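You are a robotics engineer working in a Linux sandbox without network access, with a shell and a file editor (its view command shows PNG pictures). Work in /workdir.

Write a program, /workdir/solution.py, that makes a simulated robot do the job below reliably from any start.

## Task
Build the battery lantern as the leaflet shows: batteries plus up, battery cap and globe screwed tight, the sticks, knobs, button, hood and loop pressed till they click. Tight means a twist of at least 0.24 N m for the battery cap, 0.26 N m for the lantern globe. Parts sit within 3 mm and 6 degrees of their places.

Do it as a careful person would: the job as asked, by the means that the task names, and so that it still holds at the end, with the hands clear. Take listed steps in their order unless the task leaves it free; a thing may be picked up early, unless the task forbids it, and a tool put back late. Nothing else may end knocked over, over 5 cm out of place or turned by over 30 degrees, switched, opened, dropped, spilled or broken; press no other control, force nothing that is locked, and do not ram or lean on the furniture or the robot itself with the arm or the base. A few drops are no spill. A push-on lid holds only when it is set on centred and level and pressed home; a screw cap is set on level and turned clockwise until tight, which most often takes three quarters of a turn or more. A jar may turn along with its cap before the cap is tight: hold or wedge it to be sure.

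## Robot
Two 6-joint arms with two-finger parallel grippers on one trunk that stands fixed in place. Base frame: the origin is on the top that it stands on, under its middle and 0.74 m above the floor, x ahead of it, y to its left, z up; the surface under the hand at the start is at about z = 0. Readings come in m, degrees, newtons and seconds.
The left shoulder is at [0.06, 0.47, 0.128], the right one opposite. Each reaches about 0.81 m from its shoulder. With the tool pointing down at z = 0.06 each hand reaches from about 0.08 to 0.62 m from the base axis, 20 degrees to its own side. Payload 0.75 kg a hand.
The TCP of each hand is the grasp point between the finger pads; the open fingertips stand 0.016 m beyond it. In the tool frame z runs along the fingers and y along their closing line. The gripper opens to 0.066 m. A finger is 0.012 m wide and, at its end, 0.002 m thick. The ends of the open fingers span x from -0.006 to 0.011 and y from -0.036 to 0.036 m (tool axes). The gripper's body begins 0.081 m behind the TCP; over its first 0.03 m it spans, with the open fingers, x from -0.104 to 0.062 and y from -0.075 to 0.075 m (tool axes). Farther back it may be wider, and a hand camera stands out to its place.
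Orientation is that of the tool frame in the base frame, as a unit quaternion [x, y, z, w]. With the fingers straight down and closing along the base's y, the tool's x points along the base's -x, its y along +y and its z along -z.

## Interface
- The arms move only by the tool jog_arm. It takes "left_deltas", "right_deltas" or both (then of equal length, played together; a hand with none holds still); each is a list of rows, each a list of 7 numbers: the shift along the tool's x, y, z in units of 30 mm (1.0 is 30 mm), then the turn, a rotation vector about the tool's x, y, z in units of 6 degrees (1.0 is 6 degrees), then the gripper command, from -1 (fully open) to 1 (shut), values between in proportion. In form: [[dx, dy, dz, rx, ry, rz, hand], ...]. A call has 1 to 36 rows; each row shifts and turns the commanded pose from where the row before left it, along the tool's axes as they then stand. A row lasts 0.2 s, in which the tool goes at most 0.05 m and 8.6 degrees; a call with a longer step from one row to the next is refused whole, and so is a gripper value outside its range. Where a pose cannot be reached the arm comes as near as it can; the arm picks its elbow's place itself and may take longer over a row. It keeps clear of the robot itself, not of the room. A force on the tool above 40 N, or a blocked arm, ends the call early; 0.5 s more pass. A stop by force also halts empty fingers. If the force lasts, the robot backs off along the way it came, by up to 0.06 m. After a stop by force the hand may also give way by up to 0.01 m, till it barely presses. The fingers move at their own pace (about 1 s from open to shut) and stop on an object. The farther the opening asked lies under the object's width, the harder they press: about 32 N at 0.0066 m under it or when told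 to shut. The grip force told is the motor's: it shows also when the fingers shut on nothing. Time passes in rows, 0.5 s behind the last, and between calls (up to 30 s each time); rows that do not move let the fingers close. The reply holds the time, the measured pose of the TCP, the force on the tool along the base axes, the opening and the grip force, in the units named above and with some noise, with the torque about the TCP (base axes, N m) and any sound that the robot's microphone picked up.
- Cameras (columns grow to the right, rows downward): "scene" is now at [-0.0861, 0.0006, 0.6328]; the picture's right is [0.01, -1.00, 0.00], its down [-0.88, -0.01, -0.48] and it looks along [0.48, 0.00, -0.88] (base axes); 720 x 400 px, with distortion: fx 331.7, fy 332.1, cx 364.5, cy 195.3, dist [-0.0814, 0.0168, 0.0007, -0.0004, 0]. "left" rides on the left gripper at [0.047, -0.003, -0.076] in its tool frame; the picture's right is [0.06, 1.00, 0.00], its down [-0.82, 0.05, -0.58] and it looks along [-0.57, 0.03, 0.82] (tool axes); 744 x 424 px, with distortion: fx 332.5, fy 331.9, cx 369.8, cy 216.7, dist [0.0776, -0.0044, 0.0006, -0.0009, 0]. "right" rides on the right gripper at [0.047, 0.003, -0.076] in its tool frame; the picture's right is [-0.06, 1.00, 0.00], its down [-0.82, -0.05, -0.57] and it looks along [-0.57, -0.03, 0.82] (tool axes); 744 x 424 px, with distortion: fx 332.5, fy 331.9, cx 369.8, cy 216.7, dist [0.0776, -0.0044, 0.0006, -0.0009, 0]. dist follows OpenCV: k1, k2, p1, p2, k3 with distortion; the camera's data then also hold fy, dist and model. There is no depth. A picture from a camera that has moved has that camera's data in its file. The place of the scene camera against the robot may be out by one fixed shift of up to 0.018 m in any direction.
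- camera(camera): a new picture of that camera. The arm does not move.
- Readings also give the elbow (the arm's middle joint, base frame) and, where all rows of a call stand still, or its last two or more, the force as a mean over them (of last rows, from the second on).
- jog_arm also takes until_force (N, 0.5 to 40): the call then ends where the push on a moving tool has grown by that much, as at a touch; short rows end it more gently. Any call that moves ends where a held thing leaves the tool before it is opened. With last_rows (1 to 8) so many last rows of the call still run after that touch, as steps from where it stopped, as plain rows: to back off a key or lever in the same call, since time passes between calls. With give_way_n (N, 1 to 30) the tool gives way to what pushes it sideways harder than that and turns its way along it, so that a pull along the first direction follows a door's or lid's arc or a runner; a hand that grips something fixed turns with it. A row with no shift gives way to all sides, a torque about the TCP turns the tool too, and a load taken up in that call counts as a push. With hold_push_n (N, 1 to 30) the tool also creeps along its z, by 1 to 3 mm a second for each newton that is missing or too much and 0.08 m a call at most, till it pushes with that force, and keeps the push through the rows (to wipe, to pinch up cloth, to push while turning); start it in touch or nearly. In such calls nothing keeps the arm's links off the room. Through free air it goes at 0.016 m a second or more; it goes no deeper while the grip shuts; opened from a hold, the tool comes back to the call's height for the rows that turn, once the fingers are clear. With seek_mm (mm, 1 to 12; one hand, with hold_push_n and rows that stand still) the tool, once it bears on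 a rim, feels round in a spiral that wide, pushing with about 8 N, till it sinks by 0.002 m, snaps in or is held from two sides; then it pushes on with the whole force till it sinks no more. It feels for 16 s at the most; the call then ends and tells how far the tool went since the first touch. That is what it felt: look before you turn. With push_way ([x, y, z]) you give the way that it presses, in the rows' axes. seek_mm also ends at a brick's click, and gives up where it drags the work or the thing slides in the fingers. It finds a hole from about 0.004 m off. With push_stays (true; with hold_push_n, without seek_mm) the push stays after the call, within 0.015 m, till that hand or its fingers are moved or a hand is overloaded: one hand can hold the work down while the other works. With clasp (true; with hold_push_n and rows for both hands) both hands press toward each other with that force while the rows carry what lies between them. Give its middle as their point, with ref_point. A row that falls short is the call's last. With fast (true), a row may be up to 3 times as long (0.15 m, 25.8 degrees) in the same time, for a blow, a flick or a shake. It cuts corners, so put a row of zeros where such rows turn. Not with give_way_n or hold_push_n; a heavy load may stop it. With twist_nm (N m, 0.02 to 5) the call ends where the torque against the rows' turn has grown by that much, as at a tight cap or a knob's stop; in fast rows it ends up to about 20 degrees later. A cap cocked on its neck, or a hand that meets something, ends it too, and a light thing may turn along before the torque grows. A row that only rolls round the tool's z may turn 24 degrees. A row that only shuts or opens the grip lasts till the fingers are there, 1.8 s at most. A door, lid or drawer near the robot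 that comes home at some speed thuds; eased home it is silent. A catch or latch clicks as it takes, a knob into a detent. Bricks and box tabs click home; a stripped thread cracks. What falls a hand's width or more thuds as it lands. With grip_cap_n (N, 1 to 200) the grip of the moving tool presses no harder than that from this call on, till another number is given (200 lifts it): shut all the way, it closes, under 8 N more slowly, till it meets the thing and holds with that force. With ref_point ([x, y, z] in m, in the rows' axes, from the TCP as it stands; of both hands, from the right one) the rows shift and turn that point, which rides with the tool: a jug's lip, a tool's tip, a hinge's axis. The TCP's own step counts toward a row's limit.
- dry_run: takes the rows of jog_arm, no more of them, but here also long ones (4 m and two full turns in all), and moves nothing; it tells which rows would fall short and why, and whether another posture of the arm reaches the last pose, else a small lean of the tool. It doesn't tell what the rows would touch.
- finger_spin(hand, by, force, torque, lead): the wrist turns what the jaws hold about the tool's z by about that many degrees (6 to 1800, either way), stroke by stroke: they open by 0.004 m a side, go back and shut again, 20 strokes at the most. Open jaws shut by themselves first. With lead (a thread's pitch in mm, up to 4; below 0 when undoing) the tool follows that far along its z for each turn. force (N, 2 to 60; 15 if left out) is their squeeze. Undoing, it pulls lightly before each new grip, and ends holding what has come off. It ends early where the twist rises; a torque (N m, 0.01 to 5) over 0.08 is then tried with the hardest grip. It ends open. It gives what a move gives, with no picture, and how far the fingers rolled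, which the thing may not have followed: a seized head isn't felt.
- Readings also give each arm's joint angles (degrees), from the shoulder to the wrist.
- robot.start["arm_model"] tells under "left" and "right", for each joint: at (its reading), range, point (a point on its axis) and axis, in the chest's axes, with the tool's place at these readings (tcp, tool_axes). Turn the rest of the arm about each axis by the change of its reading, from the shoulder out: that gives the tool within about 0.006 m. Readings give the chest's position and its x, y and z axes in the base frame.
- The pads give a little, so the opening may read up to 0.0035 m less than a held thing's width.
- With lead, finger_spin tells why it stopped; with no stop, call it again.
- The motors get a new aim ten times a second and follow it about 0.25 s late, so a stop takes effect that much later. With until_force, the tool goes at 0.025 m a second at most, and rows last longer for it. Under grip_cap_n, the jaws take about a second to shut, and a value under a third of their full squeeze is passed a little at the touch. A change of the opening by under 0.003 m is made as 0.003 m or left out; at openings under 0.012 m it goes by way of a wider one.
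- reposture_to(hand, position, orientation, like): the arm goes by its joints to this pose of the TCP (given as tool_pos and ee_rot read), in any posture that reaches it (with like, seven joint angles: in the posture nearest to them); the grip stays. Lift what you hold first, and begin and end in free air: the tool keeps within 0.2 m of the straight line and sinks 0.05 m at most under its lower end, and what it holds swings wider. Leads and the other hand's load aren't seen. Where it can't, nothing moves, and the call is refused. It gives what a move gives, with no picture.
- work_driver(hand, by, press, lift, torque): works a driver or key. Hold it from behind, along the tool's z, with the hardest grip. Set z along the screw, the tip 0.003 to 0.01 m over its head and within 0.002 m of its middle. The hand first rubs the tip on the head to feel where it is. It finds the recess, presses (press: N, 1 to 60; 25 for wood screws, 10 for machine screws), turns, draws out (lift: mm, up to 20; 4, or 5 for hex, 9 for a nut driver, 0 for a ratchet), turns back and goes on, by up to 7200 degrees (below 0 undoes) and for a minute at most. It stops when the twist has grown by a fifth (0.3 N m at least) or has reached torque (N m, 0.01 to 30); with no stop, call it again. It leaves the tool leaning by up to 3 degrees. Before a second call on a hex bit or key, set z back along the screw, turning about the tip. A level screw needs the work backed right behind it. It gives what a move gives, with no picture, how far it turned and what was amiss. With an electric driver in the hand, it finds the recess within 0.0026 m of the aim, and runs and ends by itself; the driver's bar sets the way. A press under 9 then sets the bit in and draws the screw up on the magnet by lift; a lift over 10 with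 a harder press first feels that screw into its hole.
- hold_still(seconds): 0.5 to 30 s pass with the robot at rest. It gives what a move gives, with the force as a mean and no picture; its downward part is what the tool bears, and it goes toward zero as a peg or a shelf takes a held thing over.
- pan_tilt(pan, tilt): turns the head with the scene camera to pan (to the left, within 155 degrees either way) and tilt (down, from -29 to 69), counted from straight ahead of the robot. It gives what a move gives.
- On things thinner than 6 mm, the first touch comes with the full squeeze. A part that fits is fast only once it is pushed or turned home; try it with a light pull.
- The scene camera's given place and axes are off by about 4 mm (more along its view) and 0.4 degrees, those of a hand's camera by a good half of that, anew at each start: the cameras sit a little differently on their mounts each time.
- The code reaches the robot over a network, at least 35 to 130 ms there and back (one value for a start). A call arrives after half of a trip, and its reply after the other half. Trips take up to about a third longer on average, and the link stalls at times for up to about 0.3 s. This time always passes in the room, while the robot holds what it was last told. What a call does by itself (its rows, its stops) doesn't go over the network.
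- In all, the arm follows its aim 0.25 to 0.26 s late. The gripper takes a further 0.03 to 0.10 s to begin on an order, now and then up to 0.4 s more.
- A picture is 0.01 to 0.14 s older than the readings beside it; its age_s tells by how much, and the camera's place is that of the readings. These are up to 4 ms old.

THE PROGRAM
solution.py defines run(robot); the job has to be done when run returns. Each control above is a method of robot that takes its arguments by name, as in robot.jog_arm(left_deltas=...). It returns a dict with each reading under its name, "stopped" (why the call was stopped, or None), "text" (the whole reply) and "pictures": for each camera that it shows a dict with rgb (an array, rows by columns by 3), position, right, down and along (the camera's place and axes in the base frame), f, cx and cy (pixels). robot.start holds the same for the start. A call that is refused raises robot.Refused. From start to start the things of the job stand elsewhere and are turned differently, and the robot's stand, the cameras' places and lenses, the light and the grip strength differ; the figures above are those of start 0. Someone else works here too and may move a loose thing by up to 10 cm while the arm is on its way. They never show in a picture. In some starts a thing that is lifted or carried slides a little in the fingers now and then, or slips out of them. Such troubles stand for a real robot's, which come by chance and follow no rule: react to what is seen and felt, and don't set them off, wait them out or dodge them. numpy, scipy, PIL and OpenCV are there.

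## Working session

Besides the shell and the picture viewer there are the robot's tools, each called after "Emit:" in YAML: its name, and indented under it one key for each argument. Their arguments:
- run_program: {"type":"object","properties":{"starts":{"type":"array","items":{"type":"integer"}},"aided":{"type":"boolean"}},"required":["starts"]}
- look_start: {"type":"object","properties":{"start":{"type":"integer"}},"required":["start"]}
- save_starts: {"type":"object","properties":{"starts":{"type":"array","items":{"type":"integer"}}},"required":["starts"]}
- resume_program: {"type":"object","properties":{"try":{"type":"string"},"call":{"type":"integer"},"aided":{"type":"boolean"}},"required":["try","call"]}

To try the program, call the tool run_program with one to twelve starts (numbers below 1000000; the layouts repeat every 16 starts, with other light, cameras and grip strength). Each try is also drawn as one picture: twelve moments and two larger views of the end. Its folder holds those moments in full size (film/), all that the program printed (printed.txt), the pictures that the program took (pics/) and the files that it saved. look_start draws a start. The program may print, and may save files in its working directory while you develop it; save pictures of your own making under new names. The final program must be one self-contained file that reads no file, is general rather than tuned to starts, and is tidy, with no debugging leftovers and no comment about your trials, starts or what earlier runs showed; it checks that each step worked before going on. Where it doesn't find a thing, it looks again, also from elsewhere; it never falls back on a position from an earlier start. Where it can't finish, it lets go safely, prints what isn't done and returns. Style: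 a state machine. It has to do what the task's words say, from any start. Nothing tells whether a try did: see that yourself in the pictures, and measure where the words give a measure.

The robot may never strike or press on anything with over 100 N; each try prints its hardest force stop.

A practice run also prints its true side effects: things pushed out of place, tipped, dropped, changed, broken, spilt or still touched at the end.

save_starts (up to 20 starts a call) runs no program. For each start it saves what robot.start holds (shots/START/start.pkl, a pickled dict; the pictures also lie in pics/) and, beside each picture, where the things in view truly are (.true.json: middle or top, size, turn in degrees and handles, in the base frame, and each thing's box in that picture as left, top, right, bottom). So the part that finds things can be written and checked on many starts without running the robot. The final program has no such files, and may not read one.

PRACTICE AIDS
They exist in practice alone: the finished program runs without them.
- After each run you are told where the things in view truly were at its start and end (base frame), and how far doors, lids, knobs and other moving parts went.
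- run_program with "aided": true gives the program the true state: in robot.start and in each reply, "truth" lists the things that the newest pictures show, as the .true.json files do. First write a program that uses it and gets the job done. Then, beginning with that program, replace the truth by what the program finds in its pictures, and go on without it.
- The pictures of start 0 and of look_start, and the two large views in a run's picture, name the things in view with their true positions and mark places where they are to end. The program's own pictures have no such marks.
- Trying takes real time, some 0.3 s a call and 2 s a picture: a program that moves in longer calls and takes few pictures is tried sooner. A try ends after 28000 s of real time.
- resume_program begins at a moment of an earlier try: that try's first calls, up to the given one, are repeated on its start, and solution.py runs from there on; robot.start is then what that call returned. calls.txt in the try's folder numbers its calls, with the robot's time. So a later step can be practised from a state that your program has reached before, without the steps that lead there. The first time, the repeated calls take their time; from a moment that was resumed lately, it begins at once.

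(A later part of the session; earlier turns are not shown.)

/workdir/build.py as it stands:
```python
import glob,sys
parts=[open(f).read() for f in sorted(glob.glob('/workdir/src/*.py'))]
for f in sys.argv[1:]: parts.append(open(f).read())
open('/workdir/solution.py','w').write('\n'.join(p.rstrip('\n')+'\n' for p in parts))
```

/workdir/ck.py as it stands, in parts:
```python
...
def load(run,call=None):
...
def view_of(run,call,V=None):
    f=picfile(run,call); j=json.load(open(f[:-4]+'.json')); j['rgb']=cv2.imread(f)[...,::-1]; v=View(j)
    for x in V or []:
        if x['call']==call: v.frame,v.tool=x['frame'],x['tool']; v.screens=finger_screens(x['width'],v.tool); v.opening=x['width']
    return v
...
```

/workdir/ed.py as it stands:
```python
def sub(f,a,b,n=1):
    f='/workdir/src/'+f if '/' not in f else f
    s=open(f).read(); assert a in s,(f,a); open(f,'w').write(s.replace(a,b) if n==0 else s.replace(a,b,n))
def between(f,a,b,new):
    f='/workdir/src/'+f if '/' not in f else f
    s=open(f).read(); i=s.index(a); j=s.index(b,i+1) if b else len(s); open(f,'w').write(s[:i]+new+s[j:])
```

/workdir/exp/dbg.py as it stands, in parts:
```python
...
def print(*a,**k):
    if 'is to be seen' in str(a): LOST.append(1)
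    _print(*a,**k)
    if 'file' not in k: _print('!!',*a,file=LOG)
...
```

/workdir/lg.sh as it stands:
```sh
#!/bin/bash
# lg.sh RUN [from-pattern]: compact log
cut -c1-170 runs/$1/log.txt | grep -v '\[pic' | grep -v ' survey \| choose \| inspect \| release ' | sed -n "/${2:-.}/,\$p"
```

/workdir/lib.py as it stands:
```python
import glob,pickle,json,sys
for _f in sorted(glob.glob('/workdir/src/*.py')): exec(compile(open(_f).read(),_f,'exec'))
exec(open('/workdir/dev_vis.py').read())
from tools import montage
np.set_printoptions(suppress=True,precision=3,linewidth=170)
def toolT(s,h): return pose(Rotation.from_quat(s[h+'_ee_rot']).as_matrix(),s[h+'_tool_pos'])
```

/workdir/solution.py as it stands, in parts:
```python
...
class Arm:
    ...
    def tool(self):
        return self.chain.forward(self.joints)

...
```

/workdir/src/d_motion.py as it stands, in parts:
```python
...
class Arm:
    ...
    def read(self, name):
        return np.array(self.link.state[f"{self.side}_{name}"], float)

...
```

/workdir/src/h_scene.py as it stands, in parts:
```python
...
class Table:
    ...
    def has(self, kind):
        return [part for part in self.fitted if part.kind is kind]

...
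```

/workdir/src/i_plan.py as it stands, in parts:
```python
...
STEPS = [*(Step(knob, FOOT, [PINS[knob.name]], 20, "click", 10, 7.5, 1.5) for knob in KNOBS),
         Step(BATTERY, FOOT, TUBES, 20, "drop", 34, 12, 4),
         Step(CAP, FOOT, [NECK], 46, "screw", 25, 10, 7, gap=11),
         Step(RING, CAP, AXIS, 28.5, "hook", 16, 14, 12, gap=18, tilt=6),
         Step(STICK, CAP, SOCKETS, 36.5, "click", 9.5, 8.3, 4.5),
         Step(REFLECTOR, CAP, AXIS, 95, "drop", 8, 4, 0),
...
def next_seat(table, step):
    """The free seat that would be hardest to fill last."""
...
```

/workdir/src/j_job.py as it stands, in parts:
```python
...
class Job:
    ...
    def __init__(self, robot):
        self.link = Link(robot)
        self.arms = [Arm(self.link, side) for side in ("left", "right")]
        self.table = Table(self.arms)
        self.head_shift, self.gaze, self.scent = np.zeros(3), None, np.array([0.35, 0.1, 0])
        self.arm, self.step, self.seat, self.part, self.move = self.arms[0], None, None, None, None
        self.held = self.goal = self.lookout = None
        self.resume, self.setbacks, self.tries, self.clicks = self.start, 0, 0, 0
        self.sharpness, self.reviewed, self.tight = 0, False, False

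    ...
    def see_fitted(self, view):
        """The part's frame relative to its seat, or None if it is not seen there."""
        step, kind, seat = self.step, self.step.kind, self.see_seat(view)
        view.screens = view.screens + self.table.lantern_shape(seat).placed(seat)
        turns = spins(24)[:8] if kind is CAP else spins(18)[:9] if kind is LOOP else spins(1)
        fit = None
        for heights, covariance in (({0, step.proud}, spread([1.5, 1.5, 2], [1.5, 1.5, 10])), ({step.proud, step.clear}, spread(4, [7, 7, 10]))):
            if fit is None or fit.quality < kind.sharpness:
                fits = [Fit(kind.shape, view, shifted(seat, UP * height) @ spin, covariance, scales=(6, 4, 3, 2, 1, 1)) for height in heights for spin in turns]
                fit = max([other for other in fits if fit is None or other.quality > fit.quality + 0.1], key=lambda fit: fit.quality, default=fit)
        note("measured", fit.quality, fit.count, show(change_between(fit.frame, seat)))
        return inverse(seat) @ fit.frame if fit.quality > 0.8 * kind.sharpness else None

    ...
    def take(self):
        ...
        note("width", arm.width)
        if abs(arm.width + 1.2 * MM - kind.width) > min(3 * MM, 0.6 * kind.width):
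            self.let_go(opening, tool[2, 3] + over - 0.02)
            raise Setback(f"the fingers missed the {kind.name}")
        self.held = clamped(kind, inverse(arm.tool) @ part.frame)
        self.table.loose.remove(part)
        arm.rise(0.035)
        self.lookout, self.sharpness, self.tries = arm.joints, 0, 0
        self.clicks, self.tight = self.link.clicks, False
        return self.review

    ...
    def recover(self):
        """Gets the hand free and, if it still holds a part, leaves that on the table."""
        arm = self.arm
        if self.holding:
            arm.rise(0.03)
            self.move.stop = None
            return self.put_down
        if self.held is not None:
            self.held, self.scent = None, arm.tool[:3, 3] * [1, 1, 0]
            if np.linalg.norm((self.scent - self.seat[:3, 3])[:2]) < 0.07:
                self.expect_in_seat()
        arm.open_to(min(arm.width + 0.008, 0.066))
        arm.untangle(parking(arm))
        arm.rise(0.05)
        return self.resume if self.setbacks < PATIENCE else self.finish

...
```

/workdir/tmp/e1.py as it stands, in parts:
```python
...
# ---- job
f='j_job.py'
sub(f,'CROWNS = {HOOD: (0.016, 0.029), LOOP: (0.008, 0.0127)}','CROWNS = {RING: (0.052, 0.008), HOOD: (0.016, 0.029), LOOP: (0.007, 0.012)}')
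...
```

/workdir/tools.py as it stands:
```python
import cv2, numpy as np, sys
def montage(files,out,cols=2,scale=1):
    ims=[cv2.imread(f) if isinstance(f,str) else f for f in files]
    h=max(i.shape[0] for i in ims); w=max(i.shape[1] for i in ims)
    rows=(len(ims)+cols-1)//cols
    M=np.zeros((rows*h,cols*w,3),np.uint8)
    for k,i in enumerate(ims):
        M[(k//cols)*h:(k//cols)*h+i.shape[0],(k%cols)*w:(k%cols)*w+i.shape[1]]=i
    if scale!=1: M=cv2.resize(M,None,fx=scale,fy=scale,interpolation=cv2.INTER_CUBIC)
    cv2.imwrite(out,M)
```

```bash
cd /workdir; ./lg.sh 029_start37 | grep -v "      v " | cut -c1-130 | head -90; ./lg.sh 030_start39 | cut -c1-130
```

```text
   resumed 026_start37 392 669.5 669.5
392 t=670 cpu=1 plan seal ring
   plan right pitch 0.0 cost 5.3 at [ 0.27 -0.26  0.  ] False None
393 t=670 cpu=1 take seal ring
   hover 0.94 127 [-0.3  0.2  0.2  0.1 -0.1  0.6] [ 266.26 -257.41    0.7 ]
   at grasp [ 0.9 -0.1  0.8 -0.  -0.2  0.1] [ 0.05  0.1  -0.19 -0.07 -0.1   0.06]
   width 0.0034
402 t=681 cpu=2 review seal ring
   held 0.91 90 [-0.1  0.5  0.2  0.2 -0.7  1.7] 0.0034
403 t=681 cpu=2 aim seal ring
   held 0.91 91 [-0.1 -0.  -0.  -0.  -0.3 -0.1] 0.0034
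   seat 0.79 400 [-0.4  0.5 -0.1 -0.4 -0.3  0.8] [0.05 0.07 0.18]
407 t=687 cpu=2 hook seal ring
   hooked [-1.   0.6 10.1 -0.1  0.3  0.1] [1.7 0.6 1.6]
   hooked [-1.1  0.6  8.6 -0.1  0.3  0. ] [1.4 2.2 2.5]
   hooked [-1.   0.6  8.5 -0.1  0.3  0. ] [2.6 1.4 4.7]
   levelled [-0.2  1.2 10.   0.1 -3.7  0.5] [-0.3  0.3  0.9]
419 t=702 cpu=2 examine seal ring
   seat 0.74 552 [ 0.5  1.3 -0.1 -0.2 -0.2 -0.1] [0.05 0.07 0.16]
   measured 0.78 111 [-0.4  0.2  0.4  0.6  0.   0.1]
421 t=704 cpu=3 record seal ring
426 t=714 cpu=6 plan led stick
   plan left pitch -0.0 cost 0.0217 at [0.35 0.23 0.04] False None
427 t=714 cpu=7 take led stick
   hover 1.0 89 [ 0.1  0.2  0.3 -0.1 -0.2 -0.4] [354.93 227.19  12.2 ]
   at grasp [ 0.8  1.   0.4  0.1 -0.1 -0. ] [ 0.05 -0.39  0.86 -0.61 -0.73  0.02]
   width 0.0106
437 t=727 cpu=7 review led stick
   held 0.83 65 [-0.6 -0.7  0.4  0.5 -1.8 -3.1] 0.0106
438 t=727 cpu=7 aim led stick
   held 0.81 66 [-0.  -0.   0.1  0.  -0.5 -0. ] 0.0106
   seat 0.72 558 [ 0.8  0.4  0.1 -0.1 -0.1 -0.1] [0.05 0.07 0.2 ]
441 t=732 cpu=7 insert led stick
   over seat [-0.3 -0.3 12.7  0.1  0.   0.1] [ 0.17 -0.4   0.6  -0.16 -0.72 -0.53]
   set on False [-0.2  0.1  7.6 -0.1 -0.1  0. ] [-1.7  2.   1.3]
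451 t=745 cpu=8 push led stick
   push 7 [ 0.   0.1  5.   0.1 -0.1  0. ] [ 0.3 -1.  11.6]
   >> 453 jog_arm heard: snap
   push 12 [-0.4  0.1  1.3  0.4  0.3  0. ] [ 0.5 -0.8 16.4]
   eased 0.57 1.31 [-1.   1.6  9.6]
456 t=752 cpu=8 examine led stick
   seat 0.7 608 [ 1.1  0.4  0.1 -0.2 -0.1 -0.1] [0.06 0.06 0.2 ]
   measured 0.94 89 [-0.4  0.6  3.8  1.1 -0.   0.1]
458 t=753 cpu=8 record led stick
463 t=763 cpu=11 plan led stick
   plan left pitch -0.0 cost 0.13 at [0.35 0.27 0.04] False None
464 t=763 cpu=12 take led stick
   hover 1.0 89 [-0.2  0.2  0.6 -0.1 -0.2 -1. ] [354.09 275.23  12.11]
   at grasp [ 0.8  0.2  0.9 -0.1 -0.1 -0.2] [ 0.3  -0.41  0.92 -1.14 -0.67  0.3 ]
   width 0.0106
472 t=774 cpu=12 review led stick
   held 0.87 68 [-0.7 -0.1  0.4 -0.  -1.7 -2.1] 0.0106
473 t=774 cpu=12 aim led stick
   held 0.83 68 [ 0.1  0.1 -0.  -0.1 -0.  -0. ] 0.0106
   seat 0.69 440 [ 0.9  1.3  0.1 -0.   0.2 -0.2] [0.07 0.06 0.21]
475 t=778 cpu=13 insert led stick
   over seat [-0.6  0.4 13.7  0.1  0.2  0.1] [ 0.01  0.27  0.22 -0.13 -0.26 -0.28]
   set on False [ 1.3  0.   9.   0.1 -0.1  0.2] [ 1.2 -1.6  0.5]
   over seat [-1.1  0.8 12.2  0.1  0.2 -0. ] [-0.02 -0.08  0.39 -0.13 -0.5  -0.21]
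   set on False [ 0.5 -0.5  6.6 -0.3 -0.1  0.1] [-0.1  0.7  5.3]
495 t=802 cpu=13 push led stick
   push 7 [ 0.6 -0.5  4.9 -0.2 -0.1  0.1] [-0.3  0.5  9.3]
   >> 497 jog_arm heard: snap
   push 12 [ 0.2 -0.4  0.7  0.2  0.1  0.1] [-0.3 -3.2 15.8]
   eased 0.6 0.81 [-0.4  0.4  9.9]
500 t=809 cpu=13 examine led stick
   seat 0.67 545 [ 0.9  0.6  0.1  0.4  0.2 -0.2] [0.08 0.05 0.2 ]
   measured 0.99 89 [-0.4  0.4  2.1 -0.3  0.1  0.1]
502 t=810 cpu=14 record led stick
507 t=819 cpu=16 plan led stick
   plan left pitch -10.0 cost 0.64 at [0.35 0.32 0.04] False None
508 t=819 cpu=17 take led stick
   hover 0.99 89 [-0.2  1.5  0.9  0.  -0.2 -0.3] [353.22 323.29  11.62]
   at grasp [ 0.1  0.1 -0.1  0.1  0.1  0. ] [ 0.4  -0.26  0.98 -1.59 -0.46  0.78]
   width 0.0106
516 t=830 cpu=17 review led stick
   held 0.79 72 [-0.9 -0.7  0.8  0.2 -1.9 -2.1] 0.0106
517 t=830 cpu=17 aim led stick
   held 0.86 71 [ 0.8  0.1 -1.1 -0.3  1.8 -1.8] 0.0106
   seat 0.74 613 [ 1.1  0.1  0.  -0.  -0.2 -0.1] [0.06 0.08 0.2 ]
519 t=833 cpu=18 insert led stick
   over seat [ 0.2 -0.9 14.3 -0.1  0.   0.1] [ 0.15  0.02  0.31 -0.14 -0.31 -0.27]
   set on False [-0.2 -0.7  7.4 -0.2 -0.1  0.1] [-0.4 -1.3  3.2]
533 t=851 cpu=18 push led stick
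   push 7 [-1.2  0.9  5.4  0.4  0.2  0. ] [ 0.  -1.7  8.8]
   >> 535 jog_arm heard: snap
   push 12 [-1.1  2.5  0.8  0.9  0.3 -0.1] [ 1.4 -2.  12.9]
   eased 3.02 0.82 [ 0.3 -1.5  8.7]
538 t=857 cpu=18 examine led stick
   seat 0.71 708 [ 0.9  0.2  0.2 -0.1 -0.2  0. ] [0.05 0.08 0.18]
   resumed 026_start39 695 1156.4 1156.4
698 t=1164 cpu=5 plan carry loop
   plan right pitch 60.0 cost 12.82 at [0.19 0.05 0.01] True None
699 t=1164 cpu=6 take carry loop
   hover 0.88 101 [ 0.2  1.   0.6  1.  -1.3  0.3] [213.38  58.99  10.88]
      v [ 2.   0.  17.5] [0.7 0.2 1.1]
      v [ 0.2 -1.8  8.3] [ 0.1 -0.3  0.3]
      v [ 0.   0.1 -1.5] [-0.6 -0.1 -0.5]
   at grasp [ 0.   0.1  0.5 -0.3 -0.   0. ] [ 0.04 -0.04  0.63 -0.91  0.05  0.32]
   width 0.0171
708 t=1177 cpu=7 review carry loop
   held 0.86 113 [ 1.3 -0.1 -0.5 -0.4  0.5  2.1] 0.0171
709 t=1177 cpu=7 aim carry loop
   held 0.94 109 [ 0.1 -0.1 -0.1  0.2 -0.2 -0.2] 0.0168
   seat 0.62 280 [-1.1  1.1  0.   0.1 -0.3  0.1] [0.12 0.11 0.29]
713 t=1186 cpu=7 insert carry loop
   over seat [-1.1  0.2  9.8 -0.3  0.3  0. ] [-0.08  0.41  0.1  -0.05  0.27 -0.32]
      v [-0.7  0.1  2.9] [ 0.8  1.4 -1.1]
      v [-0.5 -0.2  2.6] [-0.8  0.1 -0.8]
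      v [0.6 0.6 1.5] [ 1.1  0.2 -0.2]
      v [0.6 0.5 1.2] [ 0.8  0.9 -0.9]
      v [-0.3 -0.4  1.2] [-0.1 -0.3 -0.4]
      v [-0.3 -0.4 -0.8] [1.  0.1 0.3]
      v [-0.1 -0.4  4.1] [-0.4 -0.8 -0.9]
      v [ 0.4 -0.   1.5] [-0.5 -1.   1.1]
      v [0.4 0.5 1.6] [ 0.  -1.1  1.9]
      v [0.5 0.8 1.2] [ 0.1 -1.   3.1]
      v [ 0.1 -0.3  1.3] [ 0.5 -0.7  4.5]
   set on False [ 0.1 -0.3  1.   0.2  0.  -0. ] [ 0.5 -0.7  4.5]
730 t=1209 cpu=8 examine carry loop
   seat 0.8 409 [-0.9  1.   0.2 -0.1 -0.3  0.3] [0.1  0.09 0.22]
   measured 0.92 138 [ -0.6   0.8   0.5  -1.3   0.6 138.6]
732 t=1210 cpu=9 poke carry loop
   seat 0.63 263 [-1.1  0.9 -0.   0.2  0.4 -0.1] [0.09 0.09 0.22]
      v [ 0.2  0.  27.6] [-0.2 -0.3 -0.4]
      v [ 0.9  1.8 19.6] [2.1 3.1 1.3]
      v [-0.6 -2.  15.8] [-1.2 -1.5 -0.6]
      v [ 0.5  0.5 11.1] [ 0.5  0.3 -0.6]
      v [-0.2 -1.3  6.8] [-0.3 -0.6 -0.4]
      v [ 0.7  0.2 -0.8] [ 0.3  1.1 -0.2]
      v [-0.1 -0.1  6.9] [ 0.3 -0.1  0.4]
      v [ 0.2 -0.2  6.7] [-1.5 -0.9  1.8]
      v [ 0.2 -0.1  6.7] [0.5 1.3 3.7]
   push 7 [-0.4 -0.9  3.2  0.1 -0.  -0.1] [-0.2  0.3 10. ]
   push 12 [-0.3 -0.7  3.  -0.1 -0.  -0.1] [-0.3 -0.3 14.8]
   >> 753 jog_arm heard: snap
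   push 18 [-0.5 -0.4  1.9 -0.1  0.1 -0.1] [-0.6  2.8 18.5]
   poked [-0.6 -0.3  1.9 -0.1  0.1 -0.1]
756 t=1249 cpu=10 examine carry loop
   seat 0.77 177 [-1.3  0.8  0.1 -0.3 -0.4  0. ] [0.08 0.11 0.21]
   measured 0.72 141 [ 0.2  0.4  0.2 -0.1 -0.3  0. ]
758 t=1250 cpu=12 record carry loop
758 t=1250 cpu=12 finish 
!! The lantern is built.
```

View /workdir/runs/030_start39/film.png

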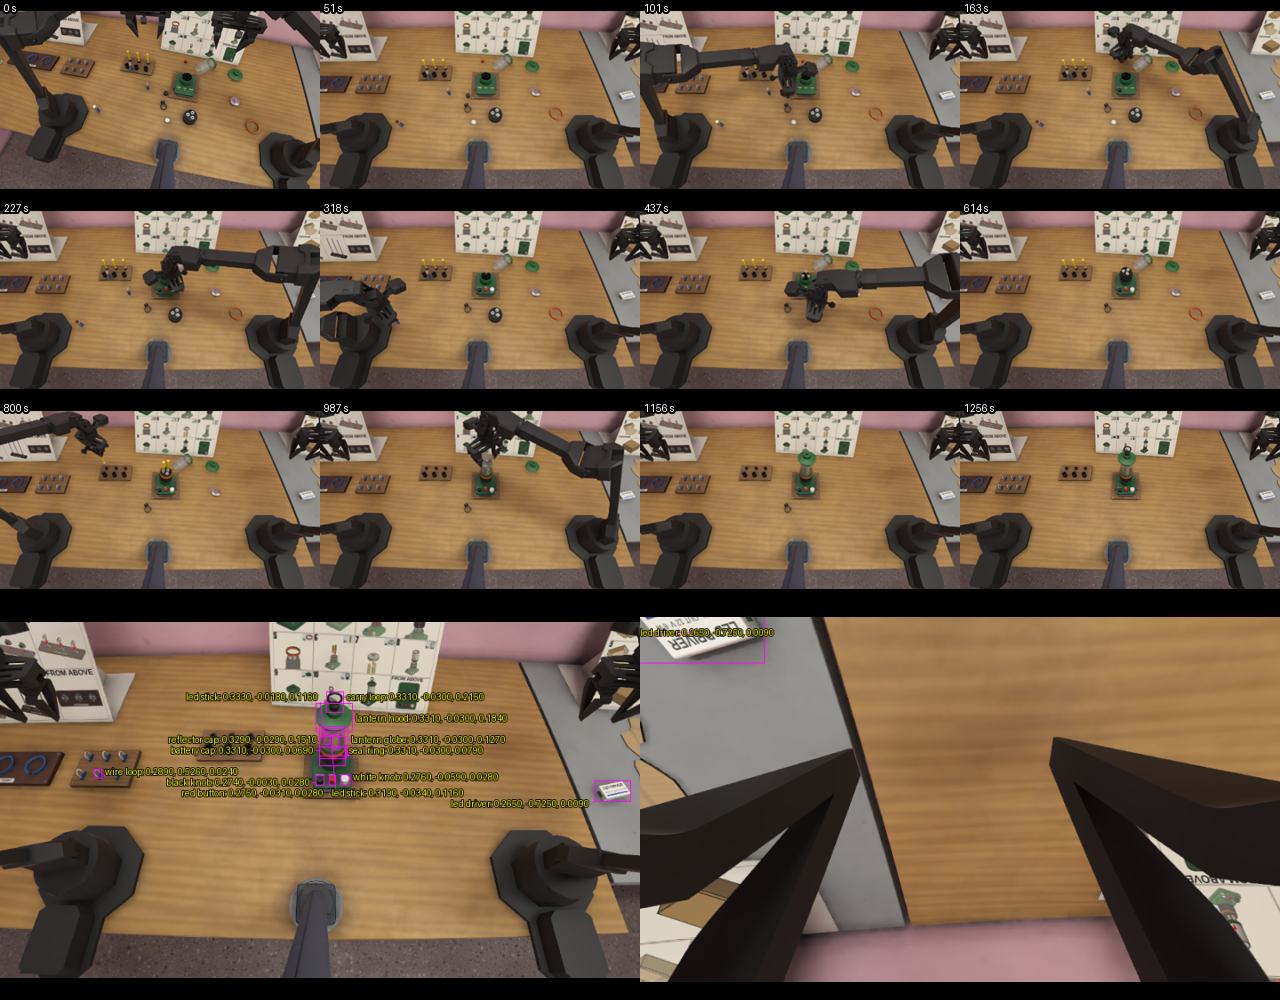

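```bash
cd /workdir; cat > t42.py <<'EOF'
from ck import *
import re
Q=[]
def note(*a):
    if a[0]=='measured': Q.append(a)
def show(x): return np.round(np.asarray(x)*[1e3,1e3,1e3,57.296,57.296,57.296],1)
import lib; lib.note=note; lib.show=show
for run in ['026_start39','026_start42','026_start37','026_start18']:
    L=open(f'runs/{run}/log.txt').read()
    for m in re.finditer(r'(\d+) t=\d+ cpu=\d+ verify (.*)\n   \[pic (\d+)',L):
        c=int(m.group(3)); job,V=load(run,int(m.group(1))); v=view_of(run,c,V); job.held=None
        pos=job.see_fitted(v); a=Q[-1]
        nxt,_=load(run,c+1)
        if len(nxt.table.fitted)==len(job.table.fitted): print(run[-2:],m.group(2),'NOT SEATED',round(a[1],2),a[3]); continue
        nxt.step=next((s for s in STEPS if len(nxt.table.has(s.kind))<len(s.seats)),None); nxt.held=None
        nxt.seat=next_seat(nxt.table,nxt.step); v=view_of(run,c,V); neg=nxt.see_fitted(v); b=Q[-1]
        print(run[-2:],m.group(2)[:8].ljust(8),round(a[1],2),a[3][:5],'| empty',nxt.step.kind.name[:8],round(b[1],2),b[2],'FALSE '+str(b[3]) if neg is not None else '')
EOF
time python t42.py
```

```text
39 black kn 0.89 [ 0.  -0.1  1.  -1.1 -0.8] | empty red butt 0.18 74 
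39 red butt 0.92 [-0.1 -0.6  1.3 -0.6  0.1] | empty white kn 0.04 58 
39 white kn 0.89 [-0.1  0.4  0.3  0.5 -0.1] | empty battery 0.68 4 FALSE [ 0.2 -0.2  0.   0.1  0.1  0. ]
39 battery  0.68 [-0.4  0.1  3.  -1.4 -1. ] | empty battery 0.34 60 
39 battery  0.66 [ 0.   1.1  3.8 -0.6 -1.5] | empty battery 0.22 66 
39 battery  0.66 [ 0.4  0.9 -0.1  0.6 -0.8] | empty battery  0.17 261 
39 battery  0.76 [-0.2  0.3  0.8 -0.6  0.4] | empty seal rin 0.2 170 
39 seal rin 0.67 [-0.4  0.   3.4 -0.3 -0.6] | empty led stic 0.33 80 
39 led stic 0.97 [-0.6  0.9  2.2  0.   0.1] | empty led stic 0.15 62 
39 led stic 0.83 [-1.   1.4  1.3 -1.3 -0.2] | empty led stic 0.19 89 
39 led stic 0.98 [-0.8  0.3  2.6 -0.  -0.5] | empty reflecto 0.21 102 
39 reflecto 0.93 [ 0.3  1.2  0.3  0.1 -0.6] | empty globe 0.12 209 
39 globe    0.51 [ 0.8 -0.3  1.8  0.3  0.5] | empty hood 0.09 186 
39 hood     0.64 [-1.2  1.2  0.  -0.2 -0.7] | empty carry lo 0.23 124 
39 carry loop NOT SEATED 0.98 [ -0.3  -1.2   0.4   0.4  -0.4 100.3]
42 black kn 0.95 [ 0.1 -0.4  0.5 -1.4 -0.4] | empty red butt 0.15 75 
42 red butt 0.86 [0.  0.5 1.1 0.4 0.2] | empty white kn 0.05 74 
42 white kn 0.79 [ 0.3  0.4  0.8 -0.5  0.2] | empty battery 0.0 0 
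42 battery  0.78 [-0.5  0.7  2.7 -2.  -0.6] | empty battery 0.26 47 
42 battery NOT SEATED 0.64 [-0.1  0.9  4.2 -1.4 -0.9  0.3]
42 battery  0.54 [-0.1 -0.   2.3 -1.8 -0.3] | empty battery  0.1 288 
42 battery  0.69 [ 0.1  0.  -0.  -0.2  0.2] | empty seal rin 0.08 118 
42 seal rin 0.64 [-0.3 -0.4  8.6  1.2 -0.5] | empty led stic 0.19 86 
42 led stic 0.92 [-0.5  0.7  3.  -0.9 -0.4] | empty led stic 0.11 57 
42 led stic 0.98 [ 0.  -0.3  2.8 -1.9 -0.4] | empty led stic 0.29 89 
42 led stick NOT SEATED 0.24 [ 0.1 -0.1 -0.4  0.3 -0.1 -0.1]
37 black kn 0.82 [ 0.1 -0.1  1.  -0.6 -0.6] | empty red butt 0.17 74 
37 red butt 0.86 [-0.1  0.8  1.6  0.5  0.1] | empty white kn 0.06 74 
37 white kn 0.93 [ 0.   0.4  0.9 -0.5 -0.7] | empty battery 0.0 0 
37 battery  0.56 [ 0.4  0.2  1.5 -0.2  0.2] | empty battery 0.35 75 
37 battery  0.59 [-0.2  0.5  0.5 -0.2  0.6] | empty battery 0.38 73 FALSE [ 1.4 -0.   6.5 -2.7  0.9  0.2]
37 battery  0.74 [-0.4  0.5  0.5 -0.1 -0.2] | empty battery  0.18 320 
37 battery  0.75 [-0.7  0.9  0.8  0.3 -0.6] | empty seal rin 0.17 96 
37 seal ring NOT SEATED 0.25 [ 0.4 -0.4 12.7  0.9  0.3  0.3]
18 black kn 0.83 [ 0.2  0.   0.8 -0.4 -0.9] | empty red butt 0.23 75 
18 red butt 0.89 [-0.1  0.8  1.8  0.4  0.2] | empty white kn 0.08 74 
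18 white kn 0.89 [ 0.   0.2  0.5 -0.4 -0.4] | empty battery 0.0 0 
18 battery  0.76 [-0.   0.7  2.4 -0.6 -1.8] | empty battery 0.15 64 
18 battery  0.69 [-0.5  0.5  2.4 -0.8  0.9] | empty battery 0.44 54 FALSE [ 1.6  1.7 -0.8 -1.1  1.7 -0.6]
18 battery  0.5 [ 0.4 -1.3 -1.3 -1.1 -0.4] | empty battery  0.2 300 
18 battery  0.78 [-0.5  1.   0.3  0.2 -0.1] | empty seal rin 0.18 157 
18 seal ring NOT SEATED 0.59 [-1.1 -0.4 10.5  0.1 -0.8  0.2]
real	1m5.730s
user	1m5.242s
sys	0m0.433s
```

```bash
cd /workdir; ./lg.sh 026_start42 "hook seal" | head -8 | cut -c1-120; python - <<'EOF'
from ed import *
f='j_job.py'
sub(f,"if fit.quality > 0.8 * kind.sharpness else None","if fit.quality > kind.sharpness * (1.05 if self.slipped else 0.8) and fit.count > 20 else None")
sub(f,"self.sharpness, self.reviewed, self.tight = 0, False, False","self.sharpness, self.reviewed, self.tight, self.slipped = 0, False, False, False")
sub(f,"self.clicks, self.tight = self.link.clicks, False","self.clicks, self.tight, self.slipped = self.link.clicks, False, False")
sub(f,"self.held, self.scent = None, arm.tool[:3, 3] * [1, 1, 0]","self.held, self.slipped, self.scent = None, True, arm.tool[:3, 3] * [1, 1, 0]")
EOF
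cat > exp/x4.py <<'EOF'
STOP=lambda job,state: job.setbacks>4
EOF
python build.py exp/dbg.py exp/x4.py; python -c "import ast;ast.parse(open('/workdir/solution.py').read())"
```

```text
407 t=682 cpu=85 hook seal ring
   hooked [-0.7  0.1 12.2  2.1  5.7  0.2]
419 t=697 cpu=85 verify seal ring
   seat 0.6 555 [-0.3  0.3 -0.1 -0.4 -0.2  0.6] [0.06 0.06 0.17]
   measured 0.61 123 [-0.1 -0.   3.8  1.7  0.5  0. ]
426 t=710 cpu=90 plan led stick
   plan left pitch -10.0 cost 0.45 at [0.41 0.18 0.04] False None
427 t=710 cpu=90 take led stick
```

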